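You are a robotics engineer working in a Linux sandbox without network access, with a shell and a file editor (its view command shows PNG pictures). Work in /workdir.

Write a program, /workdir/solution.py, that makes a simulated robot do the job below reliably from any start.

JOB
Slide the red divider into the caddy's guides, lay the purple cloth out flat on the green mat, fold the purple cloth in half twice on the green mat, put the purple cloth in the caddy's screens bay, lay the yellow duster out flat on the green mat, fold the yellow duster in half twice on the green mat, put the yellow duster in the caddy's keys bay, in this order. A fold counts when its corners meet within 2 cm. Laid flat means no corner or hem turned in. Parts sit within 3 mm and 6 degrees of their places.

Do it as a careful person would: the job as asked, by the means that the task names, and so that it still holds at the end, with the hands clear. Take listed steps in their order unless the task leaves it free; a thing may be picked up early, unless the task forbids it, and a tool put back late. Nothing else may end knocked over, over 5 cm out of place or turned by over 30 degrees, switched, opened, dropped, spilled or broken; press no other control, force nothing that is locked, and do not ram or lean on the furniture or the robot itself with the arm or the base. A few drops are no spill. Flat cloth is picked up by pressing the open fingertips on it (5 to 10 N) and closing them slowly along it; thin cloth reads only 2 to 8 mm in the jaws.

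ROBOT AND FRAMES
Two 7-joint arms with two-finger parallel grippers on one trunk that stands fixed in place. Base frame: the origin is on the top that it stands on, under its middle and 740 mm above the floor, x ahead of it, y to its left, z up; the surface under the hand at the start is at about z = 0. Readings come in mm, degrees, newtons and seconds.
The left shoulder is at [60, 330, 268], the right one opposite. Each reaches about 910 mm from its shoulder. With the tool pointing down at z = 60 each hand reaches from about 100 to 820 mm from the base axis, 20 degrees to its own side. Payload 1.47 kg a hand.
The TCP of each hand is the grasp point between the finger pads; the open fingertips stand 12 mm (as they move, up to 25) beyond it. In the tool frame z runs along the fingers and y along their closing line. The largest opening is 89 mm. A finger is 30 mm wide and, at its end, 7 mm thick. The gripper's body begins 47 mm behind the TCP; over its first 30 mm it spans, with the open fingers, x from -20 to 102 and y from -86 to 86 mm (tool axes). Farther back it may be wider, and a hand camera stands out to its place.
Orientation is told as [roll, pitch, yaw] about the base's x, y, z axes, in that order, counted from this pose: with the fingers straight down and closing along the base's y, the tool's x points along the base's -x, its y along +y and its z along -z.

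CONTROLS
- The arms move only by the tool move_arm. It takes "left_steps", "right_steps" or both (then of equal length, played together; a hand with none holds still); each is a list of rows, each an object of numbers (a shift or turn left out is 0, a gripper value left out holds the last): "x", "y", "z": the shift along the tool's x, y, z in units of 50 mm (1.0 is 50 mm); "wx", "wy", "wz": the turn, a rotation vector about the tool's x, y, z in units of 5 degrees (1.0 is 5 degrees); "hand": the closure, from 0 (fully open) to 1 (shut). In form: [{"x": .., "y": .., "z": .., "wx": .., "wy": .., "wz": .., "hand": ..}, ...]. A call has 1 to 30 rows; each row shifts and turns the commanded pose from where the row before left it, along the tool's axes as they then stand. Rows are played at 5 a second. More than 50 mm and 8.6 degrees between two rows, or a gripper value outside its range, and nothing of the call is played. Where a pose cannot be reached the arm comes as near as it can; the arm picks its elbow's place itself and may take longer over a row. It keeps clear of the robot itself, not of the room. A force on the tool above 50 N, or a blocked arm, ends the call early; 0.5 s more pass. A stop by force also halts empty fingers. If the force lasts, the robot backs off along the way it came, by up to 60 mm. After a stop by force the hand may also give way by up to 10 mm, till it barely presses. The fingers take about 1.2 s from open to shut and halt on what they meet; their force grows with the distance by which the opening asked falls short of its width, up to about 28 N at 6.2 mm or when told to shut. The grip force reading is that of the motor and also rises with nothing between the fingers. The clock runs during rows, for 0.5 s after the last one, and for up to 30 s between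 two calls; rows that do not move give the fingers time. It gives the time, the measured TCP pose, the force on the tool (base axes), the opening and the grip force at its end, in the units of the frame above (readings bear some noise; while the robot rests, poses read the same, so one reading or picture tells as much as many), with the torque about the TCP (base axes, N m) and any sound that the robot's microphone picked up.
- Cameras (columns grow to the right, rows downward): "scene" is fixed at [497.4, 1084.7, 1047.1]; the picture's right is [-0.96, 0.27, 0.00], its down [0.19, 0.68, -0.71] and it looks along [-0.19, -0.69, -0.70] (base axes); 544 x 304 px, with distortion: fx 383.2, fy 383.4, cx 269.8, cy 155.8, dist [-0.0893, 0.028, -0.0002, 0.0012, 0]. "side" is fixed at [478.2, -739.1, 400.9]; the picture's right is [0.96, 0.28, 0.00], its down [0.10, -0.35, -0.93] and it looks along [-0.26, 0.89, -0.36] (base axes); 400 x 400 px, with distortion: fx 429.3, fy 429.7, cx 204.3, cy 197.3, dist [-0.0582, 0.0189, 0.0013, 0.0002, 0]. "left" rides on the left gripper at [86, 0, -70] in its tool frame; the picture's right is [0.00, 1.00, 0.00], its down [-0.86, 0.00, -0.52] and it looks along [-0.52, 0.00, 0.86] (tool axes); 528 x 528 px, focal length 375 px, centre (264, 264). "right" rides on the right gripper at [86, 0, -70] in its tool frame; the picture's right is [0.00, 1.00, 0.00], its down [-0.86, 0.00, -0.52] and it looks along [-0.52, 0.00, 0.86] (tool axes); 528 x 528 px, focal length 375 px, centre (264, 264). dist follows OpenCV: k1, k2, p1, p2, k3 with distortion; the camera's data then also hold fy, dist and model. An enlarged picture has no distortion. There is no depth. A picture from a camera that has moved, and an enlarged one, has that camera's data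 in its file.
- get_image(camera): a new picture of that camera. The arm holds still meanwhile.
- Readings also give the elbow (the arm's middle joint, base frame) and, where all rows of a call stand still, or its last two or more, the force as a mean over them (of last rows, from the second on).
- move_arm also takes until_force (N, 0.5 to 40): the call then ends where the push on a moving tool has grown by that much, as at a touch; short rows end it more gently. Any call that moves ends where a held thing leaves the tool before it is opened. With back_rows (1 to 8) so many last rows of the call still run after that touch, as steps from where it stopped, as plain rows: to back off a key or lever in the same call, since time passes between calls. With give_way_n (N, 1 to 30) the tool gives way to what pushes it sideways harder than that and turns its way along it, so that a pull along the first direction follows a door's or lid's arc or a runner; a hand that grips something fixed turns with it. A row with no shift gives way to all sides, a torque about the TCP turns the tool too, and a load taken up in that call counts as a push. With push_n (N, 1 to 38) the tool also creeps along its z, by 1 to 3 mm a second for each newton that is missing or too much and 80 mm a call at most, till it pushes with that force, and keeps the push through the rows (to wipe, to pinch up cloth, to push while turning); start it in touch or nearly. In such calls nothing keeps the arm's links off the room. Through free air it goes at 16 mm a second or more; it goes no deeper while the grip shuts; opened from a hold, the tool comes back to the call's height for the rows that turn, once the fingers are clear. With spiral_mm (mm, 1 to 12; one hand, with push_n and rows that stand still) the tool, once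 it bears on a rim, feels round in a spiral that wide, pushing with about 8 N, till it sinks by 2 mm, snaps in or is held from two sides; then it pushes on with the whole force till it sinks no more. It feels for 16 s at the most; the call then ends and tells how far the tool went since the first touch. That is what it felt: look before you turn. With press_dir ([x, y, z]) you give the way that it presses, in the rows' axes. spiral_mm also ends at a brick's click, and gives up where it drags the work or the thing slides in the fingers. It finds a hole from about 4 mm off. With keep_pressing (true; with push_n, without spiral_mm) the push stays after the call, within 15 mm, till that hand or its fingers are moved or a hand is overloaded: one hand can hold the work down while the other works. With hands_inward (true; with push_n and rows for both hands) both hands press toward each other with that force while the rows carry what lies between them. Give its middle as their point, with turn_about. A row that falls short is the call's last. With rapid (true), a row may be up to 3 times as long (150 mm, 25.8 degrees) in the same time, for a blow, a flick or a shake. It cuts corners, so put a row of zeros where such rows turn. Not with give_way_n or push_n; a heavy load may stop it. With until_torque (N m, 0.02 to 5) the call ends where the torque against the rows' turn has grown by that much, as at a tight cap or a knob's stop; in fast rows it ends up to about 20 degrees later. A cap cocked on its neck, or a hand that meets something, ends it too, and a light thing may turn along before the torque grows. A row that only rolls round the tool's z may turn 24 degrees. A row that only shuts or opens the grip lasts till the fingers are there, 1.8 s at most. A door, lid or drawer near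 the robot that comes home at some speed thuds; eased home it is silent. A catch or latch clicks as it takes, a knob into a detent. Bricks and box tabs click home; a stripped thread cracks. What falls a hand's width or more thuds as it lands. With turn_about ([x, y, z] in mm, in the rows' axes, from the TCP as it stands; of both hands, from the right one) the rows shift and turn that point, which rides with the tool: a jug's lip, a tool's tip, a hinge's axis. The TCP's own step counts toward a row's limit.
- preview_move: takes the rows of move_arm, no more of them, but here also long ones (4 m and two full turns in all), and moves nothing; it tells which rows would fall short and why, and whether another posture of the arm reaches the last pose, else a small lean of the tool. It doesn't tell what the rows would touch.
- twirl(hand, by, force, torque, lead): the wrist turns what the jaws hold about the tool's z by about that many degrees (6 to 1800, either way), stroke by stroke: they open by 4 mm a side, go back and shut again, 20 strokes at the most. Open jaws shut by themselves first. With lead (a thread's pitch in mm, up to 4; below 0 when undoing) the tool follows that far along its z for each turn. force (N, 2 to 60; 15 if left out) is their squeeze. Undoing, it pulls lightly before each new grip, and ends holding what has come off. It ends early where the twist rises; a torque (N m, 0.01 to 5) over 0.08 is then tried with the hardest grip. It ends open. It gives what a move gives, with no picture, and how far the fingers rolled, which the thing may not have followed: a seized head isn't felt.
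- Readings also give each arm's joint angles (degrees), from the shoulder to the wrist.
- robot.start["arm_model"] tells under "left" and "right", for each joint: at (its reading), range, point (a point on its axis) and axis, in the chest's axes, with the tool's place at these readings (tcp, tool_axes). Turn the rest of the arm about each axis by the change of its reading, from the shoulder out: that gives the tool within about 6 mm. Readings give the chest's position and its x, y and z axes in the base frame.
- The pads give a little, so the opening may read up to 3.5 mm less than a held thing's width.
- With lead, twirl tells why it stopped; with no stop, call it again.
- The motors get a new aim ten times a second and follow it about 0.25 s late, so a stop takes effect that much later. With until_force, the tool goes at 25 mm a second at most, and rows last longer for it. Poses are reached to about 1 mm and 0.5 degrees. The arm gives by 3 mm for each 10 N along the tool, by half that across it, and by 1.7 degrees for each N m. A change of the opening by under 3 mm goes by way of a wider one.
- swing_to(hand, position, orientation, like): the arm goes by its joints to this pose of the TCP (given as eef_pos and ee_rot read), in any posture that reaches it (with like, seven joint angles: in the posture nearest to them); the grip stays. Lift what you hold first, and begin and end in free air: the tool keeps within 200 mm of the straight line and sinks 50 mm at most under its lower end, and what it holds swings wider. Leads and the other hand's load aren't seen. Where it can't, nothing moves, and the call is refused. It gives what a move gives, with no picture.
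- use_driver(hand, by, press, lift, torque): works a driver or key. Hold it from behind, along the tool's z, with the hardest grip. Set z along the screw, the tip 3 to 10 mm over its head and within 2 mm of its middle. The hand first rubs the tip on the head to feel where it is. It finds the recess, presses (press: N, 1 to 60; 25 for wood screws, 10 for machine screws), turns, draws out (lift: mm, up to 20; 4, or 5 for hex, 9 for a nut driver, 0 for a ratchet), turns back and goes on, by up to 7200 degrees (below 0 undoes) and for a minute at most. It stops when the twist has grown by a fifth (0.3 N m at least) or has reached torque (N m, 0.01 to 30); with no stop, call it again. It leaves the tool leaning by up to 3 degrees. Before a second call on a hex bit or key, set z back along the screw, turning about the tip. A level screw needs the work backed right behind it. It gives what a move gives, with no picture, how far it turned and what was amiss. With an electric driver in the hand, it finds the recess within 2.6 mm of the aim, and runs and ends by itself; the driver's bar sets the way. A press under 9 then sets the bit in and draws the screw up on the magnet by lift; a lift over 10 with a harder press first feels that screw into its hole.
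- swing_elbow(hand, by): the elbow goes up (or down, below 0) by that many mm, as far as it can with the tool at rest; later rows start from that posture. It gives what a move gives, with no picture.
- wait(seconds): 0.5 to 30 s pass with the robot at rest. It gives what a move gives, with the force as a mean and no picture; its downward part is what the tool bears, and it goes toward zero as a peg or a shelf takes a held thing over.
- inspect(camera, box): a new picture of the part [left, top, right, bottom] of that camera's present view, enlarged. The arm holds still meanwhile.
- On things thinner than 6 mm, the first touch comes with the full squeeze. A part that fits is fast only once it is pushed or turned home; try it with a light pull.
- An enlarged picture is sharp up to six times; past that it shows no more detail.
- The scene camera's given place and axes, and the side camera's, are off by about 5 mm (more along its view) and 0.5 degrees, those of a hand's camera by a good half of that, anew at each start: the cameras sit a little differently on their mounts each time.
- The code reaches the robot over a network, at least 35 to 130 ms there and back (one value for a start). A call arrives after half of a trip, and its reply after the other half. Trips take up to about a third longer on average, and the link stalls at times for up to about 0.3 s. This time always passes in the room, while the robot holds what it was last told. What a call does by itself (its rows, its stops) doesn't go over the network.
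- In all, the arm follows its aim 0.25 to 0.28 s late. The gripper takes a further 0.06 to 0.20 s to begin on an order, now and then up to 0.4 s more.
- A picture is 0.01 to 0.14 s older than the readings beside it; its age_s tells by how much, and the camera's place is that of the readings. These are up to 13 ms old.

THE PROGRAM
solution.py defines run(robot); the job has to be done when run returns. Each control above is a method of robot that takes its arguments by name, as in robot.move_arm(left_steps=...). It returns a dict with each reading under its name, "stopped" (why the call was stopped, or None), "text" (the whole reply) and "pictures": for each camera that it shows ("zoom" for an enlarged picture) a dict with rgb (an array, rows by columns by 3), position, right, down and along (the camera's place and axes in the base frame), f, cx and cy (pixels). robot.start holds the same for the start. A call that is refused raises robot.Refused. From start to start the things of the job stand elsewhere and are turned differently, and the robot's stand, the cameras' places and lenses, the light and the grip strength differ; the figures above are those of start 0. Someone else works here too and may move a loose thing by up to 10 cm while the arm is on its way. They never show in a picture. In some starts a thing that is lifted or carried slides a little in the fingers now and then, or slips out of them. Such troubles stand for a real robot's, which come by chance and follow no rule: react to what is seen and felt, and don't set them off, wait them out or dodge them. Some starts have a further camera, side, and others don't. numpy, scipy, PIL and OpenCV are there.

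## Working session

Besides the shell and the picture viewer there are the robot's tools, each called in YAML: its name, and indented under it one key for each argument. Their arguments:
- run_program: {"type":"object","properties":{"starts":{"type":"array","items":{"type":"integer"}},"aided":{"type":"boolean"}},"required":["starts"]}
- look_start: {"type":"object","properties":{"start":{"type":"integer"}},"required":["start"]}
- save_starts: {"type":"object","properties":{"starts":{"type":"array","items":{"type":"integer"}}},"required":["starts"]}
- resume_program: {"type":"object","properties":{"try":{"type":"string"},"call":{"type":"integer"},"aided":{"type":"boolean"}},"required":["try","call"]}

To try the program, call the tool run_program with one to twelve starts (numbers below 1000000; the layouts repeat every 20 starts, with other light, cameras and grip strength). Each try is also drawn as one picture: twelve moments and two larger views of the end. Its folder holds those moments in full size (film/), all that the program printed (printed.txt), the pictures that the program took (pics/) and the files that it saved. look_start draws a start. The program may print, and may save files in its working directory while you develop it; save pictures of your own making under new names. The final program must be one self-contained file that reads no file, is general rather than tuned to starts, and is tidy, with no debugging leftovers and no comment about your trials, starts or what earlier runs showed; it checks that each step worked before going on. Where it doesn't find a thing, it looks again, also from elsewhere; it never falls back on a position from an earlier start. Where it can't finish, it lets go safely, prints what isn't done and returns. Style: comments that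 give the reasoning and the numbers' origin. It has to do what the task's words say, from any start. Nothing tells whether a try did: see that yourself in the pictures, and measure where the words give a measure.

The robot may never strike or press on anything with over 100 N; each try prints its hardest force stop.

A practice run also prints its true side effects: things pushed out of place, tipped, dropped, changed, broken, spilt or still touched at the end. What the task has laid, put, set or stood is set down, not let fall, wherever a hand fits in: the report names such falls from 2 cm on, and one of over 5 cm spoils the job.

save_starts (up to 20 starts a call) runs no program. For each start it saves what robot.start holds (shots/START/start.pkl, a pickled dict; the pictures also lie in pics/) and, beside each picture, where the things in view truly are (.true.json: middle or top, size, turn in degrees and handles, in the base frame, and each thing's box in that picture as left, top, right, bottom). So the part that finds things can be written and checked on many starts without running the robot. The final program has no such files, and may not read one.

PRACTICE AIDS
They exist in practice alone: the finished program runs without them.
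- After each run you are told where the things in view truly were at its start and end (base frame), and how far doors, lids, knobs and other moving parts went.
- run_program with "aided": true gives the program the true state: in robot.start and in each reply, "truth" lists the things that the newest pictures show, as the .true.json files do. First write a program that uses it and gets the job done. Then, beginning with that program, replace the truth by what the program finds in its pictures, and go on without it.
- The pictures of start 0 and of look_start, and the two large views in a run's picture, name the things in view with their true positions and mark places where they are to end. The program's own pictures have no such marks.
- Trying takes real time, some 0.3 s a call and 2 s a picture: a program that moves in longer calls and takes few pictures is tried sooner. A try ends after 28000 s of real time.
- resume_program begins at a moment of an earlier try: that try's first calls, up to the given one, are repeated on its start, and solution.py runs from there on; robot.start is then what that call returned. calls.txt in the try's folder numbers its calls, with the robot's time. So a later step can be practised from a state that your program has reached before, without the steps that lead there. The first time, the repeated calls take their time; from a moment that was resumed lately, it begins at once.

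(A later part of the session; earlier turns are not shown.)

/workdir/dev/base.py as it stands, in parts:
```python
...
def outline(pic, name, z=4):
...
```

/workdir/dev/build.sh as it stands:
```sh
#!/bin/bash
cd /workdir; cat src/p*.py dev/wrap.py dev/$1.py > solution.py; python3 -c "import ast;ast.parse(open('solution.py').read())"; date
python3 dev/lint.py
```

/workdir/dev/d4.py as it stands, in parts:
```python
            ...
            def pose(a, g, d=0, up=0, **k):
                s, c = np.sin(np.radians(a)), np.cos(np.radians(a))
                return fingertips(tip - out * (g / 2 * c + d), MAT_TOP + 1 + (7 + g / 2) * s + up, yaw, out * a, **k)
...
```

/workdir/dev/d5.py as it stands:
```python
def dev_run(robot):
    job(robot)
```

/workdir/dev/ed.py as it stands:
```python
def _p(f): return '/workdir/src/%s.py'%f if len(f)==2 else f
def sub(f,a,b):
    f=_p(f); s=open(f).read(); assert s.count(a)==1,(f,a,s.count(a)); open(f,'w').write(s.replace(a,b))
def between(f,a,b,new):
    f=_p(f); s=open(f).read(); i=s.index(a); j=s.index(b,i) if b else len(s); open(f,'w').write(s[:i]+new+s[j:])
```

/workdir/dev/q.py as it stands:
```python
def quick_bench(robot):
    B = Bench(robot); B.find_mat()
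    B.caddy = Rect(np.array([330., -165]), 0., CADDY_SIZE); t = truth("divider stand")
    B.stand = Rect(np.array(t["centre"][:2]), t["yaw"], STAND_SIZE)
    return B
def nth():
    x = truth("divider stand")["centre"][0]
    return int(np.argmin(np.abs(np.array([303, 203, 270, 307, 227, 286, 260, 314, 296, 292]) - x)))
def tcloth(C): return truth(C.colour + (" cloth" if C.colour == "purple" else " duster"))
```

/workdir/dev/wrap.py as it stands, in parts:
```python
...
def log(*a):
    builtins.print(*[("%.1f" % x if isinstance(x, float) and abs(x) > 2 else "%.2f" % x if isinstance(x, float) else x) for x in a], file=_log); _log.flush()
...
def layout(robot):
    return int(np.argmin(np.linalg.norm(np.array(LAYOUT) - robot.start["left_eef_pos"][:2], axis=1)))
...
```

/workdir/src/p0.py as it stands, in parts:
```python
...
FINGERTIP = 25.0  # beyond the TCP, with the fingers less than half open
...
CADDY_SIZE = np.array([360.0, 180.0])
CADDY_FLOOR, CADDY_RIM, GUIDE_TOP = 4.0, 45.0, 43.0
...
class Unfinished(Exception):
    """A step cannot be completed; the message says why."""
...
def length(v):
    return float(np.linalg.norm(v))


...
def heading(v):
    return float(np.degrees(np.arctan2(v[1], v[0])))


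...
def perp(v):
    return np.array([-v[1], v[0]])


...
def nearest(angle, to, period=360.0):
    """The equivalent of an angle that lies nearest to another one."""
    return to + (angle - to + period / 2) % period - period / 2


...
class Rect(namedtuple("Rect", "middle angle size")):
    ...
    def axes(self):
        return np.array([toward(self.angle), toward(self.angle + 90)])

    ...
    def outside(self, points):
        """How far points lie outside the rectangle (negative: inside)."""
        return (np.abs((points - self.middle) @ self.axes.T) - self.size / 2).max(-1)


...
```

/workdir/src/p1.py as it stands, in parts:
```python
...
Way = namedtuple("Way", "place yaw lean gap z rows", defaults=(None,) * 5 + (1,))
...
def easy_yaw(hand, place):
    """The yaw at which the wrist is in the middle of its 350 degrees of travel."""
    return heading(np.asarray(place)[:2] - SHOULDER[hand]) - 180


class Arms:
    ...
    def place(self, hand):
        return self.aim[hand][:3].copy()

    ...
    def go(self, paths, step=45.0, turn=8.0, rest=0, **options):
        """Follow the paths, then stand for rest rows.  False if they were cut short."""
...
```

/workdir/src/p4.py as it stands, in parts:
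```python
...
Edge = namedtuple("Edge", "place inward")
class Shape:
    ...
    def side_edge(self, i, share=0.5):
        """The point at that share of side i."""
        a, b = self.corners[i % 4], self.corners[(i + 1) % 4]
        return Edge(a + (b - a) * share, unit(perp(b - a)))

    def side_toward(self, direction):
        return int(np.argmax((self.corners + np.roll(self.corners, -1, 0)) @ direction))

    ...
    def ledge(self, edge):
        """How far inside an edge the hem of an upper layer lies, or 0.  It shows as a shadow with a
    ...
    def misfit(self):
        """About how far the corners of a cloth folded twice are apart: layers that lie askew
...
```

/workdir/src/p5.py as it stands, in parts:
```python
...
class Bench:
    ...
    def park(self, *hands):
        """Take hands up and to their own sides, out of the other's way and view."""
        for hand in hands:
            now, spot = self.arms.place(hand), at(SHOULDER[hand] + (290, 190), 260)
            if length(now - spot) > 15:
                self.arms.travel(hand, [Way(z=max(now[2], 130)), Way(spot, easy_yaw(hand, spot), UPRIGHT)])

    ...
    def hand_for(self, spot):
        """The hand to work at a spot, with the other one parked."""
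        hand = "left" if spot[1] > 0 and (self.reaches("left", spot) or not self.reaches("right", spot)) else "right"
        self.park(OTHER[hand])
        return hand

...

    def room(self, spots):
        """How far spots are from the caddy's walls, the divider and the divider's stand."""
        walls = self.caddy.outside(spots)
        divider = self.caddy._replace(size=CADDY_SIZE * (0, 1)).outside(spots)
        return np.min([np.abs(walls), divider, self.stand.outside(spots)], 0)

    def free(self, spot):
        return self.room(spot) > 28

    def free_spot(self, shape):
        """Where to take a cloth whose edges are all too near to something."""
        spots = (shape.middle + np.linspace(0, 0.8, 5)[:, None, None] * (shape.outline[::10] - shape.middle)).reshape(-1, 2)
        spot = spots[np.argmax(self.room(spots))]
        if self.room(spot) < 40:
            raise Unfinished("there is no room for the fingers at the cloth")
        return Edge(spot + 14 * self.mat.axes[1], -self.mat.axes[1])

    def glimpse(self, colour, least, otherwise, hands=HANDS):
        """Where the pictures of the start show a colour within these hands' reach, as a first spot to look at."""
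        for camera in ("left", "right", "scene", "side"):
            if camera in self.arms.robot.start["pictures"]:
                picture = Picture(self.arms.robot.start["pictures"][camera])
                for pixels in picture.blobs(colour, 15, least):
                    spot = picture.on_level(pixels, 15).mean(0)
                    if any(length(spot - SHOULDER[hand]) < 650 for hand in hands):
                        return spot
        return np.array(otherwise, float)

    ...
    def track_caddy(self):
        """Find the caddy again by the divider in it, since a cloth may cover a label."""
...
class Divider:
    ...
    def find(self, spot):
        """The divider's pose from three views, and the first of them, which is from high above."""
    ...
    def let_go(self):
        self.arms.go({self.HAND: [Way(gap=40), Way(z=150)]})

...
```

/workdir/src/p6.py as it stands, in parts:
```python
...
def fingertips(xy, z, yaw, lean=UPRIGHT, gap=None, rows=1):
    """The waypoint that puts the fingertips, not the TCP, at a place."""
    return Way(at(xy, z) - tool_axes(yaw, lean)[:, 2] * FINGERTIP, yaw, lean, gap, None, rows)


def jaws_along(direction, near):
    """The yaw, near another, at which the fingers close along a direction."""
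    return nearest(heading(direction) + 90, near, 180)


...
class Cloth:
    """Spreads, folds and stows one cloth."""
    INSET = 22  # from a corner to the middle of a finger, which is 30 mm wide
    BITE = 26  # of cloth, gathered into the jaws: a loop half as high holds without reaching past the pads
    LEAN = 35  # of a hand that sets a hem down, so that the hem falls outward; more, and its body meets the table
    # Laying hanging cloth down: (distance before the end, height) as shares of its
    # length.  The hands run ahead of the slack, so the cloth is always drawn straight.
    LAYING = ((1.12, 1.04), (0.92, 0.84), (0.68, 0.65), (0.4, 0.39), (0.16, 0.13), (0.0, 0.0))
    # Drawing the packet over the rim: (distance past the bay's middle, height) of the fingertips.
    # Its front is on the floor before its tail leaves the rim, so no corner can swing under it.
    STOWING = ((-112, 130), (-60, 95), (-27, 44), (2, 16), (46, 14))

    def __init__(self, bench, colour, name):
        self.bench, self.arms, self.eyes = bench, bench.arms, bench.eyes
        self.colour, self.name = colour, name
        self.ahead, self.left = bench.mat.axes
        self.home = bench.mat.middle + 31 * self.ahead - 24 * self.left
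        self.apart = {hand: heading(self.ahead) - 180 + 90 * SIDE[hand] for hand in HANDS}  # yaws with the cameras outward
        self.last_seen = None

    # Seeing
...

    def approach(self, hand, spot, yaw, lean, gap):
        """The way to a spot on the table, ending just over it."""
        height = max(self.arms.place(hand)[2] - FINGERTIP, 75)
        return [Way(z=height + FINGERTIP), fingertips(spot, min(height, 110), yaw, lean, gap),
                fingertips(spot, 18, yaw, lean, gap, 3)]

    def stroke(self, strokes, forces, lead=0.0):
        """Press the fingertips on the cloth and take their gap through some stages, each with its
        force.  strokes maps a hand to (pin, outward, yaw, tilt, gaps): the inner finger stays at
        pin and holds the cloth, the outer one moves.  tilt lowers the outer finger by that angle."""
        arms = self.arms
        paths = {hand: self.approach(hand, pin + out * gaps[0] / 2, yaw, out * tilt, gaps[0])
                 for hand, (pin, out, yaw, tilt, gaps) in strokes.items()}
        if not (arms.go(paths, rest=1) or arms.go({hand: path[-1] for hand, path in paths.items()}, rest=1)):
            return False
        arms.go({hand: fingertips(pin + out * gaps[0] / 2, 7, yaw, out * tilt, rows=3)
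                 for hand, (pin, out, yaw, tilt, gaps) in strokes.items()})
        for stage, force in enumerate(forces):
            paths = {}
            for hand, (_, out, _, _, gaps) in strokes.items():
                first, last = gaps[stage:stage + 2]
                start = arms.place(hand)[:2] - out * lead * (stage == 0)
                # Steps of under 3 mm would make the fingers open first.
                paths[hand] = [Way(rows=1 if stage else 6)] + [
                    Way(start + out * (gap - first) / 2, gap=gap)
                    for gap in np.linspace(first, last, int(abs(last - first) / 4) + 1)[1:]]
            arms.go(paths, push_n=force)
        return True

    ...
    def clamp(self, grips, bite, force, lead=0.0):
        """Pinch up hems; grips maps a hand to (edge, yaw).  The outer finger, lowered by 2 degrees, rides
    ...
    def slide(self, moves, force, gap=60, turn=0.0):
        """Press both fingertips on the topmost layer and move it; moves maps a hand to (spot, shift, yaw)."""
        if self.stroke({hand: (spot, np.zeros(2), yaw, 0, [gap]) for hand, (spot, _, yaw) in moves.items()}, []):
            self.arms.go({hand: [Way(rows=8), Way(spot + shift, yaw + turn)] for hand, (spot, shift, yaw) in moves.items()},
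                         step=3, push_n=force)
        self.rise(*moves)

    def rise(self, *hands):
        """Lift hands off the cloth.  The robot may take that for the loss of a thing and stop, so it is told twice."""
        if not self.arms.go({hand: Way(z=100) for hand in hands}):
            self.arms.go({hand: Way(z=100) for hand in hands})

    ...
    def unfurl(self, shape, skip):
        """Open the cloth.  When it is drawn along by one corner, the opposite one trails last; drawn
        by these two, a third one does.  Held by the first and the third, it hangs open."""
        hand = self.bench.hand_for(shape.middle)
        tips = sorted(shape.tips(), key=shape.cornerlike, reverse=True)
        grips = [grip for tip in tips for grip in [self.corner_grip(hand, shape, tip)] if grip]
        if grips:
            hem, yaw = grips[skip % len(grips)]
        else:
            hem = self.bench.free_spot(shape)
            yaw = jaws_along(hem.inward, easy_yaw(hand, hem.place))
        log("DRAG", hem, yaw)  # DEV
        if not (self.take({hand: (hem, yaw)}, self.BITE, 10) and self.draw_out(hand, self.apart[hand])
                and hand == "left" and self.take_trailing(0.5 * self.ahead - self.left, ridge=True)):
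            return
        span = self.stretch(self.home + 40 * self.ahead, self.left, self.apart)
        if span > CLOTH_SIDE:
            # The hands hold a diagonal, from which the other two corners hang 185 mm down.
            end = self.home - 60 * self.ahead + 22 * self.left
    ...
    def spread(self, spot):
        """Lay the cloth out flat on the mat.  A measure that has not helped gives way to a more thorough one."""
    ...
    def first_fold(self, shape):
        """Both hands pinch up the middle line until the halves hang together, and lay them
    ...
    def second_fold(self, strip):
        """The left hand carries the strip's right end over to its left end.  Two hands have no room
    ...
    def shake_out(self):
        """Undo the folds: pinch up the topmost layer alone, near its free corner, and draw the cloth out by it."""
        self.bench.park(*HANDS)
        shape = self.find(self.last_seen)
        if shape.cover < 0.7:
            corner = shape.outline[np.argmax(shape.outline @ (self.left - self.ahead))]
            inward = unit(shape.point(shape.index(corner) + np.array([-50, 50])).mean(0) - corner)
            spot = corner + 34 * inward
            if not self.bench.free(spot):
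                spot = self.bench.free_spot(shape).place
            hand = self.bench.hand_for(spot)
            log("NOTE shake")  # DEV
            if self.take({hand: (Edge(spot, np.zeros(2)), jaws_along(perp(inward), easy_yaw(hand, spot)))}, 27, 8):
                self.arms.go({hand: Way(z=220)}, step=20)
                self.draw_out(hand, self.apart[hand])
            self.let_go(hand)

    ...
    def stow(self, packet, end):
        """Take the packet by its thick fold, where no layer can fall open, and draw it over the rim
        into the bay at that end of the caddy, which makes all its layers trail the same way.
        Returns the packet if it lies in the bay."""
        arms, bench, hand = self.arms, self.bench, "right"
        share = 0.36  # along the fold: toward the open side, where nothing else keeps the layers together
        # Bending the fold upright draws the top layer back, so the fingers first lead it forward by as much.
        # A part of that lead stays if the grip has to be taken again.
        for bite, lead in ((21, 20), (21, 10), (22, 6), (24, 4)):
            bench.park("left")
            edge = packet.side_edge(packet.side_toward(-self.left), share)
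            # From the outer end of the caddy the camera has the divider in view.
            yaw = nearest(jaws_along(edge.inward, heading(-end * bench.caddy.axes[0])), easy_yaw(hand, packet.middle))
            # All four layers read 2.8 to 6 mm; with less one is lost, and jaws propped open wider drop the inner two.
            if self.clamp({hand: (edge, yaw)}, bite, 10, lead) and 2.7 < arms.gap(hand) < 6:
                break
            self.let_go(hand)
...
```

```bash
cd /workdir && mkdir -p old/src13 && cp src/*.py old/src13/ && cat > /tmp/e.py <<'E'
exec(open('dev/ed.py').read())
between('p6','    def approach(self, hand','        for stage, force in enumerate(forces):','''    def approach(self, hand, spot, yaw, lean, gap, above=18):
        """The way to a spot on the table, ending just over it."""
        height = max(self.arms.place(hand)[2] - FINGERTIP, 75)
        return [Way(z=height + FINGERTIP), fingertips(spot, min(height, 110), yaw, lean, gap),
                fingertips(spot, above, yaw, lean, gap, 3)]

    def touch_down(self, poses):
        """Bring the fingertips just over the cloth; poses maps a hand to (spot, yaw, lean, gap).
        Near the caddy they feel their way down.  False if something is in the way."""
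        arms = self.arms
        tight = any(self.bench.caddy.outside(pose[0]) < 60 for pose in poses.values())
        paths = {hand: self.approach(hand, *pose, CADDY_RIM + 20 if tight else 18) for hand, pose in poses.items()}
        if not (arms.go(paths, rest=1) or arms.go({hand: path[-1] for hand, path in paths.items()}, rest=1, until_force=6)):
            return False
        down = {hand: fingertips(spot, 14 if tight else 7, yaw, lean, rows=3) for hand, (spot, yaw, lean, _) in poses.items()}
        # Even a heap of cloth pushes back with under 6 N.
        return (arms.go(down, step=5, until_force=6) if tight else arms.go(down)) and all(length(arms.force(hand)) < 7 for hand in poses)

    def stroke(self, strokes, forces, lead=0.0):
        """Press the fingertips on the cloth and take their gap through some stages, each with its
        force.  strokes maps a hand to (pin, outward, yaw, tilt, gaps): the inner finger stays at
        pin and holds the cloth, the outer one moves.  tilt lowers the outer finger by that angle."""
        arms = self.arms
        if not self.touch_down({hand: (pin + out * gaps[0] / 2, yaw, out * tilt, gaps[0])
                                for hand, (pin, out, yaw, tilt, gaps) in strokes.items()}):
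            log("NOTE blocked")  # DEV
            return False
''')
sub('p6','''            spot = corner + 34 * inward
            if not self.bench.free(spot):
                spot = self.bench.free_spot(shape).place
''','''            spot, closing = corner + 34 * inward, perp(inward)
            if self.bench.caddy.outside(spot) < 60 and self.bench.track_caddy() or not self.bench.free(spot):
                spot, closing = self.bench.free_spot(shape, spot), self.bench.caddy.axes[1]
''')
sub('p6','jaws_along(perp(inward), easy_yaw(hand, spot)))}, 27, 8)','jaws_along(closing, easy_yaw(hand, spot)))}, 27, 8)')
sub('p6','''            hem = self.bench.free_spot(shape)
''','''            across = self.bench.caddy.axes[1]
            hem = Edge(self.bench.free_spot(shape, shape.middle) + (self.BITE - 8) / 2 * across, -across)
''')
between('p5','    def room(self, spots):','    def glimpse(','''    def room(self, spots):
        """The room that is left round a hand at these spots.  Its knuckles reach out 55 mm at the
        height of the caddy's walls and the divider, its fingers 28 mm at that of the divider's stand."""
        walls = self.caddy.outside(spots)
        divider = self.caddy._replace(size=CADDY_SIZE * (0, 1)).outside(spots)
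        return np.min([np.abs(walls) - 55, divider - 55, self.stand.outside(spots) - 28], 0)

    def free(self, spot):
        return self.room(spot) > 0

    def free_spot(self, shape, near):
        """A spot on a cloth that has room for the hand, as near to another as can be."""
        spots = (shape.middle + np.linspace(0, 0.8, 9)[:, None, None] * (shape.outline[::10] - shape.middle)).reshape(-1, 2)
        spot = spots[np.argmax(np.minimum(self.room(spots), 8) - np.linalg.norm(spots - near, axis=1) / 20)]
        if self.room(spot) < -15:
            raise Unfinished("there is no room for the fingers at the cloth")
        return spot

''')
sub('p6','((21, 20), (21, 10), (22, 6), (24, 4))','self.FOLD_GRIPS')
sub('p6','''(2, 16), (46, 14))
''','''(2, 16), (46, 14))
    FOLD_GRIPS = ((24, 20), (26, 6), (29, -6), (29, -6))
''')
E
python3 /tmp/e.py && cat > dev/b16.py <<'E'
def press(C, hand, edge, yaw, force, secs, inset):
    arms = C.arms
    if C.stroke({hand: (edge.place + edge.inward * (inset + 16), -edge.inward, yaw, 0, (4, 16))}, [5]):
        arms.go({hand: Way(rows=int(secs * 5))}, push_n=force)
    C.rise(hand)
def dev_run(robot):
    n = layout(robot) % 12
    B = quick_bench(robot); B.track_caddy = lambda: True
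    colour, end = ("yellow", 1) if n < 8 else ("purple", -1)
    force, secs = [(12, 2), (30, 2), (12, 6), (30, 6)][n % 4]
    bite = (24, 27)[n // 2 % 2]
    log("OPT", colour, force, secs, bite, n % 2)
    C = Cloth(B, colour, colour)
    C.FOLD_GRIPS = ((bite, 20),) + C.FOLD_GRIPS[1:]
    shape = C.spread(B.glimpse(colour, 4000, C.home))
    log("GRIP0")
    e = shape.side_edge(shape.side_toward(C.left), 0.05)
    press(C, B.hand_for(e.place), e, jaws_along(e.inward, easy_yaw("left", e.place)), force, secs, 8)
    shape = C.find(C.home); log("NOTE pressed")
    packet = C.second_fold(C.first_fold(shape))
    e = packet.side_edge(packet.side_toward(C.left), 0.88)
    press(C, "left", e, jaws_along(e.inward, easy_yaw("left", e.place)), force, secs, 10)
    packet = C.find(packet.middle, 4); log("FOLD2"); log("NOTE pressed m%.0f" % packet.misfit())
    if n % 2:
        B.park("left")
        edge = packet.side_edge(packet.side_toward(-C.left), 0.36)
        yaw = nearest(jaws_along(edge.inward, heading(-end * B.caddy.axes[0])), easy_yaw("right", packet.middle))
        C.clamp({"right": (edge, yaw)}, bite, 10, 20); C.let_go("right")
        packet = C.find(packet.middle, 4); log("FOLD2"); C.FOLD_GRIPS = C.FOLD_GRIPS[1:]
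    packet = C.stow(packet, end)
    for d in (C.left, -C.ahead):
        packet.ledge(packet.side_edge(packet.side_toward(d), 0.75 if d is C.left else 0.25))
    spot = B.free_spot(packet, packet.middle + 40 * (C.left - C.ahead))
    C.slide({"right": (spot, 7 * C.left, jaws_along(C.left, easy_yaw("right", spot)))}, 4.5, 14)
    packet = C.find(packet.middle, 4); log("STOWED"); log("NOTE slid m%.0f" % packet.misfit())
    C.shake_out(); C.find(C.home)
    log("DONE")
E
cat dev/q.py dev/b16.py > dev/d5.py; dev/build.sh d5
```

```text
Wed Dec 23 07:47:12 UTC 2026
attr? suppress 240
attr? swing_to 241
attr? from_matrix 484
attr? from_matrix 238
attr? from_matrix 190
unused ['nth', 'tcloth']
```

run_program:
  starts: [0,1,2,3,4,5,6,7,8,9,10,11]
  aided: true

```text
start 0: the program ran to its end; ended at 420 s after 182 calls; force stops 0; side effects: none; picture: runs/074_start0/film.png
truly, at the start (base frame, mm): red divider middle [303.0, -27.0, 34.0], turned -1.0 degrees; purple cloth middle [249.0, 497.0, 20.0], its own corners [[263.0, 506.0, 1.0], [242.0, 410.0, 1.0], [243.0, 420.0, 2.0], [193.0, 580.0, 1.0]], 21% lying open; green mat top [320.0, 190.0, 2.0], turned 90.0 degrees; caddy's screens bay top [240.0, -165.0, 4.0], turned -90.0 degrees; yellow duster middle [456.0, 494.0, 20.0], its own corners [[497.0, 484.0, 1.0], [463.0, 382.0, 1.0], [393.0, 466.0, 38.0], [493.0, 584.0, 1.0]], 28% lying open; caddy's keys bay top [420.0, -165.0, 4.0], turned -90.0 degrees; divider stand middle [303.0, -27.0, 11.0], turned -1.0 degrees; cleaning caddy middle [330.0, -165.0, 23.0], turned -90.0 degrees
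truly, at the end (base frame, mm): red divider middle [303.0, -27.0, 34.0], turned -1.0 degrees; purple cloth middle [249.0, 497.0, 20.0], its own corners [[263.0, 506.0, 1.0], [242.0, 410.0, 1.0], [243.0, 420.0, 2.0], [193.0, 580.0, 1.0]], 21% lying open; green mat top [320.0, 190.0, 2.0], turned 90.0 degrees; caddy's screens bay top [240.0, -165.0, 4.0], turned -90.0 degrees; yellow duster middle [316.0, 228.0, 11.0], its own corners [[400.0, 88.0, 8.0], [347.0, 193.0, 3.0], [266.0, 385.0, 12.0], [357.0, 220.0, 3.0]], 41% lying open; caddy's keys bay top [420.0, -165.0, 4.0], turned -90.0 degrees; cleaning caddy middle [330.0, -165.0, 23.0], turned -90.0 degrees; divider stand middle [303.0, -27.0, 11.0], turned -1.0 degrees; lead plug middle [260.0, -408.0, 7.0], turned 0.0 degrees; lead plug middle [296.0, -428.0, 7.0], turned 0.0 degrees; lead plug middle [188.0, -398.0, 7.0], turned 0.0 degrees; lead plug middle [224.0, -448.0, 7.0], turned 0.0 degrees

start 1: the program ran to its end; ended at 466 s after 196 calls; force stops 1, the hardest at 50 N; side effects: none; picture: runs/074_start1/film.png
truly, at the start (base frame, mm): red divider middle [203.0, -25.0, 34.0], turned -8.0 degrees; purple cloth middle [248.0, 497.0, 20.0], its own corners [[263.0, 506.0, 1.0], [242.0, 410.0, 1.0], [242.0, 420.0, 2.0], [193.0, 580.0, 1.0]], 21% lying open; green mat top [320.0, 190.0, 2.0], turned 90.0 degrees; caddy's screens bay top [240.0, -165.0, 4.0], turned -90.0 degrees; yellow duster middle [456.0, 494.0, 20.0], its own corners [[497.0, 484.0, 1.0], [463.0, 382.0, 1.0], [393.0, 466.0, 38.0], [493.0, 584.0, 1.0]], 28% lying open; caddy's keys bay top [420.0, -165.0, 4.0], turned -90.0 degrees; divider stand middle [203.0, -25.0, 11.0], turned -8.0 degrees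; cleaning caddy middle [330.0, -165.0, 23.0], turned -90.0 degrees
truly, at the end (base frame, mm): red divider middle [203.0, -25.0, 34.0], turned -8.0 degrees; purple cloth middle [248.0, 497.0, 20.0], its own corners [[263.0, 506.0, 1.0], [242.0, 410.0, 1.0], [242.0, 420.0, 2.0], [193.0, 580.0, 1.0]], 21% lying open; green mat top [320.0, 190.0, 2.0], turned 90.0 degrees; caddy's screens bay top [240.0, -165.0, 4.0], turned -90.0 degrees; yellow duster middle [265.0, 307.0, 13.0], its own corners [[277.0, 376.0, 20.0], [267.0, 340.0, 10.0], [246.0, 387.0, 14.0], [275.0, 377.0, 19.0]], 19% lying open; caddy's keys bay top [420.0, -165.0, 4.0], turned -90.0 degrees; divider stand middle [203.0, -25.0, 11.0], turned -8.0 degrees

start 2: the program ran to its end; ended at 461 s after 190 calls; force stops 0; side effects: none; picture: runs/074_start2/film.png
truly, at the start (base frame, mm): red divider middle [270.0, -32.0, 34.0], turned -4.0 degrees; purple cloth middle [249.0, 497.0, 20.0], its own corners [[263.0, 506.0, 1.0], [242.0, 410.0, 1.0], [243.0, 420.0, 2.0], [193.0, 580.0, 1.0]], 21% lying open; green mat top [320.0, 190.0, 2.0], turned 90.0 degrees; caddy's screens bay top [240.0, -165.0, 4.0], turned -90.0 degrees; yellow duster middle [456.0, 494.0, 20.0], its own corners [[497.0, 484.0, 1.0], [463.0, 382.0, 1.0], [393.0, 466.0, 38.0], [493.0, 584.0, 1.0]], 28% lying open; caddy's keys bay top [420.0, -165.0, 4.0], turned -90.0 degrees; divider stand middle [270.0, -32.0, 11.0], turned -4.0 degrees; cleaning caddy middle [330.0, -165.0, 23.0], turned -90.0 degrees
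truly, at the end (base frame, mm): red divider middle [270.0, -32.0, 34.0], turned -4.0 degrees; purple cloth middle [249.0, 497.0, 20.0], its own corners [[263.0, 506.0, 1.0], [242.0, 410.0, 1.0], [243.0, 420.0, 2.0], [193.0, 580.0, 1.0]], 21% lying open; green mat top [320.0, 190.0, 2.0], turned 90.0 degrees; caddy's screens bay top [240.0, -165.0, 4.0], turned -90.0 degrees; yellow duster middle [328.0, 224.0, 8.0], its own corners [[386.0, 68.0, 7.0], [403.0, 190.0, 3.0], [261.0, 381.0, 5.0], [348.0, 184.0, 3.0]], 46% lying open; caddy's keys bay top [420.0, -165.0, 4.0], turned -90.0 degrees; cleaning caddy middle [330.0, -165.0, 23.0], turned -90.0 degrees; divider stand middle [270.0, -32.0, 11.0], turned -4.0 degrees; lead plug middle [260.0, -408.0, 7.0], turned 0.0 degrees; lead plug middle [296.0, -428.0, 7.0], turned 0.0 degrees; lead plug middle [188.0, -398.0, 7.0], turned 0.0 degrees; lead plug middle [224.0, -448.0, 7.0], turned 0.0 degrees

start 3: the program ran to its end; ended at 459 s after 195 calls; force stops 1, the hardest at 50 N; side effects: none; picture: runs/074_start3/film.png
truly, at the start (base frame, mm): red divider middle [307.0, -29.0, 34.0], turned 1.0 degrees; purple cloth middle [248.0, 497.0, 20.0], its own corners [[263.0, 506.0, 1.0], [242.0, 410.0, 1.0], [242.0, 420.0, 2.0], [193.0, 580.0, 1.0]], 21% lying open; green mat top [320.0, 190.0, 2.0], turned 90.0 degrees; caddy's screens bay top [240.0, -165.0, 4.0], turned -90.0 degrees; yellow duster middle [456.0, 494.0, 20.0], its own corners [[497.0, 484.0, 1.0], [463.0, 382.0, 1.0], [393.0, 466.0, 38.0], [493.0, 584.0, 1.0]], 28% lying open; caddy's keys bay top [420.0, -165.0, 4.0], turned -90.0 degrees; divider stand middle [307.0, -29.0, 11.0], turned 1.0 degrees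; cleaning caddy middle [330.0, -165.0, 23.0], turned -90.0 degrees
truly, at the end (base frame, mm): red divider middle [307.0, -29.0, 34.0], turned 1.0 degrees; purple cloth middle [248.0, 497.0, 20.0], its own corners [[263.0, 506.0, 1.0], [242.0, 410.0, 1.0], [242.0, 420.0, 2.0], [193.0, 580.0, 1.0]], 21% lying open; green mat top [320.0, 190.0, 2.0], turned 90.0 degrees; caddy's screens bay top [240.0, -165.0, 4.0], turned -90.0 degrees; yellow duster middle [302.0, 267.0, 6.0], its own corners [[422.0, 228.0, 21.0], [396.0, 230.0, 3.0], [302.0, 370.0, 5.0], [303.0, 366.0, 4.0]], 40% lying open; caddy's keys bay top [420.0, -165.0, 4.0], turned -90.0 degrees; cleaning caddy middle [330.0, -165.0, 23.0], turned -90.0 degrees; divider stand middle [307.0, -29.0, 11.0], turned 1.0 degrees; lead plug middle [260.0, -408.0, 7.0], turned 0.0 degrees; lead plug middle [296.0, -428.0, 7.0], turned 0.0 degrees; lead plug middle [188.0, -398.0, 7.0], turned 0.0 degrees; lead plug middle [224.0, -448.0, 7.0], turned 0.0 degrees

start 4: the program ran to its end; ended at 406 s after 172 calls; force stops 0; side effects: none; picture: runs/074_start4/film.png
truly, at the start (base frame, mm): red divider middle [227.0, -31.0, 34.0], turned 3.0 degrees; purple cloth middle [249.0, 497.0, 20.0], its own corners [[263.0, 506.0, 1.0], [242.0, 410.0, 1.0], [243.0, 420.0, 2.0], [193.0, 580.0, 1.0]], 21% lying open; green mat top [320.0, 190.0, 2.0], turned 90.0 degrees; caddy's screens bay top [240.0, -165.0, 4.0], turned -90.0 degrees; yellow duster middle [456.0, 494.0, 20.0], its own corners [[497.0, 484.0, 1.0], [463.0, 382.0, 1.0], [393.0, 466.0, 38.0], [493.0, 584.0, 1.0]], 28% lying open; caddy's keys bay top [420.0, -165.0, 4.0], turned -90.0 degrees; divider stand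 middle [227.0, -31.0, 11.0], turned 3.0 degrees; cleaning caddy middle [330.0, -165.0, 23.0], turned -90.0 degrees
truly, at the end (base frame, mm): red divider middle [227.0, -31.0, 34.0], turned 3.0 degrees; purple cloth middle [249.0, 497.0, 20.0], its own corners [[263.0, 506.0, 1.0], [242.0, 410.0, 1.0], [243.0, 420.0, 2.0], [193.0, 580.0, 1.0]], 21% lying open; green mat top [320.0, 190.0, 2.0], turned 90.0 degrees; caddy's screens bay top [240.0, -165.0, 4.0], turned -90.0 degrees; yellow duster middle [324.0, 228.0, 9.0], its own corners [[411.0, 92.0, 5.0], [423.0, 225.0, 3.0], [301.0, 370.0, 14.0], [393.0, 236.0, 12.0]], 40% lying open; caddy's keys bay top [420.0, -165.0, 4.0], turned -90.0 degrees; cleaning caddy middle [330.0, -165.0, 23.0], turned -90.0 degrees; divider stand middle [227.0, -31.0, 11.0], turned 3.0 degrees; lead plug middle [260.0, -408.0, 7.0], turned 0.0 degrees; lead plug middle [296.0, -428.0, 7.0], turned 0.0 degrees; lead plug middle [188.0, -398.0, 7.0], turned 0.0 degrees; lead plug middle [224.0, -448.0, 7.0], turned 0.0 degrees

start 5: the program ran to its end; ended at 473 s after 197 calls; force stops 1, the hardest at 50 N; side effects: none; picture: runs/074_start5/film.png
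truly, at the start (base frame, mm): red divider middle [286.0, -30.0, 34.0], turned -1.0 degrees; purple cloth middle [248.0, 497.0, 20.0], its own corners [[263.0, 506.0, 1.0], [242.0, 410.0, 1.0], [242.0, 420.0, 2.0], [193.0, 580.0, 1.0]], 21% lying open; green mat top [320.0, 190.0, 2.0], turned 90.0 degrees; caddy's screens bay top [240.0, -165.0, 4.0], turned -90.0 degrees; yellow duster middle [456.0, 494.0, 20.0], its own corners [[497.0, 484.0, 1.0], [463.0, 382.0, 1.0], [393.0, 466.0, 38.0], [493.0, 584.0, 1.0]], 28% lying open; caddy's keys bay top [420.0, -165.0, 4.0], turned -90.0 degrees; divider stand middle [286.0, -30.0, 11.0], turned -1.0 degrees; cleaning caddy middle [330.0, -165.0, 23.0], turned -90.0 degrees
truly, at the end (base frame, mm): red divider middle [286.0, -30.0, 34.0], turned -1.0 degrees; purple cloth middle [248.0, 497.0, 20.0], its own corners [[263.0, 506.0, 1.0], [242.0, 410.0, 1.0], [242.0, 420.0, 2.0], [193.0, 580.0, 1.0]], 21% lying open; green mat top [320.0, 190.0, 2.0], turned 90.0 degrees; caddy's screens bay top [240.0, -165.0, 4.0], turned -90.0 degrees; yellow duster middle [286.0, 295.0, 11.0], its own corners [[275.0, 378.0, 10.0], [408.0, 247.0, 23.0], [281.0, 381.0, 17.0], [283.0, 372.0, 4.0]], 25% lying open; caddy's keys bay top [420.0, -165.0, 4.0], turned -90.0 degrees; cleaning caddy middle [330.0, -165.0, 23.0], turned -90.0 degrees; divider stand middle [286.0, -30.0, 11.0], turned -1.0 degrees; lead plug middle [260.0, -408.0, 7.0], turned 0.0 degrees; lead plug middle [296.0, -428.0, 7.0], turned 0.0 degrees; lead plug middle [188.0, -398.0, 7.0], turned 0.0 degrees; lead plug middle [224.0, -448.0, 7.0], turned 0.0 degrees

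start 6: the program ran to its end; ended at 424 s after 170 calls; force stops 0; side effects: none; picture: runs/074_start6/film.png
truly, at the start (base frame, mm): red divider middle [260.0, -25.0, 34.0], turned -7.0 degrees; purple cloth middle [249.0, 497.0, 20.0], its own corners [[263.0, 506.0, 1.0], [242.0, 410.0, 1.0], [243.0, 420.0, 2.0], [193.0, 580.0, 1.0]], 21% lying open; green mat top [320.0, 190.0, 2.0], turned 90.0 degrees; caddy's screens bay top [240.0, -165.0, 4.0], turned -90.0 degrees; yellow duster middle [456.0, 494.0, 20.0], its own corners [[497.0, 484.0, 1.0], [463.0, 382.0, 1.0], [393.0, 466.0, 38.0], [493.0, 584.0, 1.0]], 28% lying open; caddy's keys bay top [420.0, -165.0, 4.0], turned -90.0 degrees; divider stand middle [260.0, -25.0, 11.0], turned -7.0 degrees; cleaning caddy middle [330.0, -165.0, 23.0], turned -90.0 degrees
truly, at the end (base frame, mm): red divider middle [260.0, -25.0, 34.0], turned -7.0 degrees; purple cloth middle [249.0, 497.0, 20.0], its own corners [[263.0, 506.0, 1.0], [242.0, 410.0, 1.0], [243.0, 420.0, 2.0], [193.0, 580.0, 1.0]], 21% lying open; green mat top [320.0, 190.0, 2.0], turned 90.0 degrees; caddy's screens bay top [240.0, -165.0, 4.0], turned -90.0 degrees; yellow duster middle [321.0, 224.0, 9.0], its own corners [[395.0, 73.0, 7.0], [386.0, 201.0, 3.0], [286.0, 372.0, 5.0], [342.0, 196.0, 3.0]], 43% lying open; caddy's keys bay top [420.0, -165.0, 4.0], turned -90.0 degrees; cleaning caddy middle [330.0, -165.0, 23.0], turned -90.0 degrees; divider stand middle [260.0, -25.0, 11.0], turned -7.0 degrees; lead plug middle [260.0, -408.0, 7.0], turned 0.0 degrees; lead plug middle [296.0, -428.0, 7.0], turned 0.0 degrees; lead plug middle [188.0, -398.0, 7.0], turned 0.0 degrees; lead plug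 middle [224.0, -448.0, 7.0], turned 0.0 degrees

start 7: the program ran to its end; ended at 497 s after 215 calls; force stops 1, the hardest at 50 N; side effects: none; picture: runs/074_start7/film.png
truly, at the start (base frame, mm): red divider middle [314.0, -27.0, 34.0], turned -2.0 degrees; purple cloth middle [248.0, 497.0, 20.0], its own corners [[263.0, 506.0, 1.0], [242.0, 410.0, 1.0], [242.0, 420.0, 2.0], [193.0, 580.0, 1.0]], 21% lying open; green mat top [320.0, 190.0, 2.0], turned 90.0 degrees; caddy's screens bay top [240.0, -165.0, 4.0], turned -90.0 degrees; yellow duster middle [456.0, 494.0, 20.0], its own corners [[497.0, 484.0, 1.0], [463.0, 382.0, 1.0], [393.0, 466.0, 38.0], [493.0, 584.0, 1.0]], 28% lying open; caddy's keys bay top [420.0, -165.0, 4.0], turned -90.0 degrees; divider stand middle [314.0, -27.0, 11.0], turned -2.0 degrees; cleaning caddy middle [330.0, -165.0, 23.0], turned -90.0 degrees
truly, at the end (base frame, mm): red divider middle [314.0, -27.0, 34.0], turned -2.0 degrees; purple cloth middle [248.0, 497.0, 20.0], its own corners [[263.0, 506.0, 1.0], [242.0, 410.0, 1.0], [242.0, 420.0, 2.0], [193.0, 580.0, 1.0]], 21% lying open; green mat top [320.0, 190.0, 2.0], turned 90.0 degrees; caddy's screens bay top [240.0, -165.0, 4.0], turned -90.0 degrees; yellow duster middle [301.0, 265.0, 7.0], its own corners [[415.0, 224.0, 14.0], [371.0, 224.0, 9.0], [286.0, 383.0, 10.0], [281.0, 382.0, 1.0]], 37% lying open; caddy's keys bay top [420.0, -165.0, 4.0], turned -90.0 degrees; cleaning caddy middle [330.0, -165.0, 23.0], turned -90.0 degrees; divider stand middle [314.0, -27.0, 11.0], turned -2.0 degrees; lead plug middle [260.0, -408.0, 7.0], turned 0.0 degrees; lead plug middle [296.0, -428.0, 7.0], turned 0.0 degrees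; lead plug middle [188.0, -398.0, 7.0], turned 0.0 degrees; lead plug middle [224.0, -448.0, 7.0], turned 0.0 degrees

start 8: the program ran to its end; ended at 502 s after 212 calls; force stops 0; side effects: none; picture: runs/074_start8/film.png
truly, at the start (base frame, mm): red divider middle [296.0, -26.0, 34.0], turned -5.0 degrees; purple cloth middle [249.0, 497.0, 20.0], its own corners [[263.0, 506.0, 1.0], [242.0, 410.0, 1.0], [243.0, 420.0, 2.0], [193.0, 580.0, 1.0]], 21% lying open; green mat top [320.0, 190.0, 2.0], turned 90.0 degrees; caddy's screens bay top [240.0, -165.0, 4.0], turned -90.0 degrees; yellow duster middle [456.0, 494.0, 20.0], its own corners [[497.0, 484.0, 1.0], [463.0, 382.0, 1.0], [393.0, 466.0, 38.0], [493.0, 584.0, 1.0]], 28% lying open; caddy's keys bay top [420.0, -165.0, 4.0], turned -90.0 degrees; divider stand middle [296.0, -26.0, 11.0], turned -5.0 degrees; cleaning caddy middle [330.0, -165.0, 23.0], turned -90.0 degrees
truly, at the end (base frame, mm): red divider middle [296.0, -26.0, 34.0], turned -5.0 degrees; purple cloth middle [330.0, 232.0, 11.0], its own corners [[362.0, 79.0, 3.0], [392.0, 234.0, 43.0], [300.0, 376.0, 2.0], [390.0, 216.0, 3.0]], 39% lying open; green mat top [320.0, 190.0, 2.0], turned 90.0 degrees; caddy's screens bay top [240.0, -165.0, 4.0], turned -90.0 degrees; yellow duster middle [456.0, 494.0, 20.0], its own corners [[497.0, 484.0, 1.0], [463.0, 382.0, 1.0], [393.0, 466.0, 38.0], [493.0, 584.0, 1.0]], 28% lying open; caddy's keys bay top [420.0, -165.0, 4.0], turned -90.0 degrees; cleaning caddy middle [330.0, -165.0, 23.0], turned -90.0 degrees; divider stand middle [296.0, -26.0, 11.0], turned -5.0 degrees; lead plug middle [260.0, -408.0, 7.0], turned 0.0 degrees; lead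 plug middle [296.0, -428.0, 7.0], turned 0.0 degrees; lead plug middle [188.0, -398.0, 7.0], turned 0.0 degrees; lead plug middle [224.0, -448.0, 7.0], turned 0.0 degrees

start 9: the program ran to its end; ended at 503 s after 207 calls; force stops 1, the hardest at 50 N; side effects: none; picture: runs/074_start9/film.png
truly, at the start (base frame, mm): red divider middle [292.0, -31.0, 34.0], turned 5.0 degrees; purple cloth middle [249.0, 497.0, 20.0], its own corners [[263.0, 506.0, 1.0], [242.0, 410.0, 1.0], [243.0, 420.0, 2.0], [193.0, 580.0, 1.0]], 21% lying open; green mat top [320.0, 190.0, 2.0], turned 90.0 degrees; caddy's screens bay top [240.0, -165.0, 4.0], turned -90.0 degrees; yellow duster middle [456.0, 494.0, 20.0], its own corners [[497.0, 484.0, 1.0], [463.0, 382.0, 1.0], [393.0, 466.0, 38.0], [493.0, 584.0, 1.0]], 28% lying open; caddy's keys bay top [420.0, -165.0, 4.0], turned -90.0 degrees; divider stand middle [292.0, -31.0, 11.0], turned 5.0 degrees; cleaning caddy middle [330.0, -165.0, 23.0], turned -90.0 degrees
truly, at the end (base frame, mm): red divider middle [292.0, -31.0, 34.0], turned 5.0 degrees; purple cloth middle [312.0, 227.0, 10.0], its own corners [[334.0, 61.0, 3.0], [373.0, 207.0, 33.0], [290.0, 370.0, 25.0], [389.0, 242.0, 4.0]], 42% lying open; green mat top [320.0, 190.0, 2.0], turned 90.0 degrees; caddy's screens bay top [240.0, -165.0, 4.0], turned -90.0 degrees; yellow duster middle [456.0, 494.0, 20.0], its own corners [[497.0, 484.0, 1.0], [463.0, 382.0, 1.0], [393.0, 466.0, 38.0], [493.0, 584.0, 1.0]], 28% lying open; caddy's keys bay top [420.0, -165.0, 4.0], turned -90.0 degrees; cleaning caddy middle [330.0, -165.0, 23.0], turned -90.0 degrees; divider stand middle [292.0, -31.0, 11.0], turned 5.0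 degrees; lead plug middle [260.0, -408.0, 7.0], turned 0.0 degrees; lead plug middle [296.0, -428.0, 7.0], turned 0.0 degrees; lead plug middle [188.0, -398.0, 7.0], turned 0.0 degrees; lead plug middle [224.0, -448.0, 7.0], turned 0.0 degrees

start 10: the program ran to its end; ended at 586 s after 237 calls; force stops 0; side effects: none; picture: runs/074_start10/film.png
truly, at the start (base frame, mm): red divider middle [285.0, -29.0, 34.0], turned -6.0 degrees; purple cloth middle [248.0, 497.0, 20.0], its own corners [[263.0, 506.0, 1.0], [242.0, 410.0, 1.0], [242.0, 420.0, 2.0], [193.0, 580.0, 1.0]], 21% lying open; green mat top [320.0, 190.0, 2.0], turned 90.0 degrees; caddy's screens bay top [240.0, -165.0, 4.0], turned -90.0 degrees; yellow duster middle [456.0, 494.0, 20.0], its own corners [[497.0, 484.0, 1.0], [463.0, 382.0, 1.0], [393.0, 466.0, 38.0], [493.0, 584.0, 1.0]], 28% lying open; caddy's keys bay top [420.0, -165.0, 4.0], turned -90.0 degrees; divider stand middle [285.0, -29.0, 11.0], turned -6.0 degrees; cleaning caddy middle [330.0, -165.0, 23.0], turned -90.0 degrees
truly, at the end (base frame, mm): red divider middle [285.0, -29.0, 34.0], turned -6.0 degrees; purple cloth middle [376.0, 250.0, 7.0], its own corners [[316.0, 307.0, 3.0], [345.0, 321.0, 11.0], [340.0, 326.0, 3.0], [324.0, 318.0, 3.0]], 25% lying open; green mat top [320.0, 190.0, 2.0], turned 90.0 degrees; caddy's screens bay top [240.0, -165.0, 4.0], turned -90.0 degrees; yellow duster middle [456.0, 494.0, 20.0], its own corners [[497.0, 484.0, 1.0], [463.0, 382.0, 1.0], [393.0, 466.0, 38.0], [493.0, 584.0, 1.0]], 28% lying open; caddy's keys bay top [420.0, -165.0, 4.0], turned -90.0 degrees; cleaning caddy middle [330.0, -165.0, 23.0], turned -90.0 degrees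; divider stand middle [285.0, -29.0, 11.0], turned -6.0 degrees; lead plug middle [260.0, -408.0, 7.0], turned 0.0 degrees; lead plug middle [296.0, -428.0, 7.0], turned 0.0 degrees; lead plug middle [188.0, -398.0, 7.0], turned 0.0 degrees; lead plug middle [224.0, -448.0, 7.0], turned 0.0 degrees

start 11: the program ran to its end; ended at 429 s after 176 calls; force stops 1, the hardest at 50 N; side effects: none; picture: runs/074_start11/film.png
truly, at the start (base frame, mm): red divider middle [230.0, -26.0, 34.0], turned -6.0 degrees; purple cloth middle [249.0, 497.0, 20.0], its own corners [[263.0, 506.0, 1.0], [242.0, 410.0, 1.0], [243.0, 420.0, 2.0], [193.0, 580.0, 1.0]], 21% lying open; green mat top [320.0, 190.0, 2.0], turned 90.0 degrees; caddy's screens bay top [240.0, -165.0, 4.0], turned -90.0 degrees; yellow duster middle [456.0, 494.0, 20.0], its own corners [[497.0, 484.0, 1.0], [463.0, 382.0, 1.0], [393.0, 466.0, 38.0], [493.0, 584.0, 1.0]], 28% lying open; divider stand middle [230.0, -26.0, 11.0], turned -6.0 degrees; cleaning caddy middle [330.0, -165.0, 23.0], turned -90.0 degrees
truly, at the end (base frame, mm): red divider middle [230.0, -26.0, 34.0], turned -6.0 degrees; purple cloth middle [309.0, 275.0, 13.0], its own corners [[393.0, 224.0, 3.0], [285.0, 385.0, 9.0], [279.0, 382.0, 9.0], [381.0, 225.0, 3.0]], 22% lying open; green mat top [320.0, 190.0, 2.0], turned 90.0 degrees; caddy's screens bay top [240.0, -165.0, 4.0], turned -90.0 degrees; yellow duster middle [456.0, 494.0, 20.0], its own corners [[497.0, 484.0, 1.0], [463.0, 382.0, 1.0], [393.0, 466.0, 38.0], [493.0, 584.0, 1.0]], 28% lying open; caddy's keys bay top [420.0, -165.0, 4.0], turned -90.0 degrees; cleaning caddy middle [330.0, -165.0, 23.0], turned -90.0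 degrees; divider stand middle [230.0, -26.0, 11.0], turned -6.0 degrees; lead plug middle [260.0, -408.0, 7.0], turned 0.0 degrees; lead plug middle [296.0, -428.0, 7.0], turned 0.0 degrees; lead plug middle [188.0, -398.0, 7.0], turned 0.0 degrees; lead plug middle [224.0, -448.0, 7.0], turned 0.0 degrees
```

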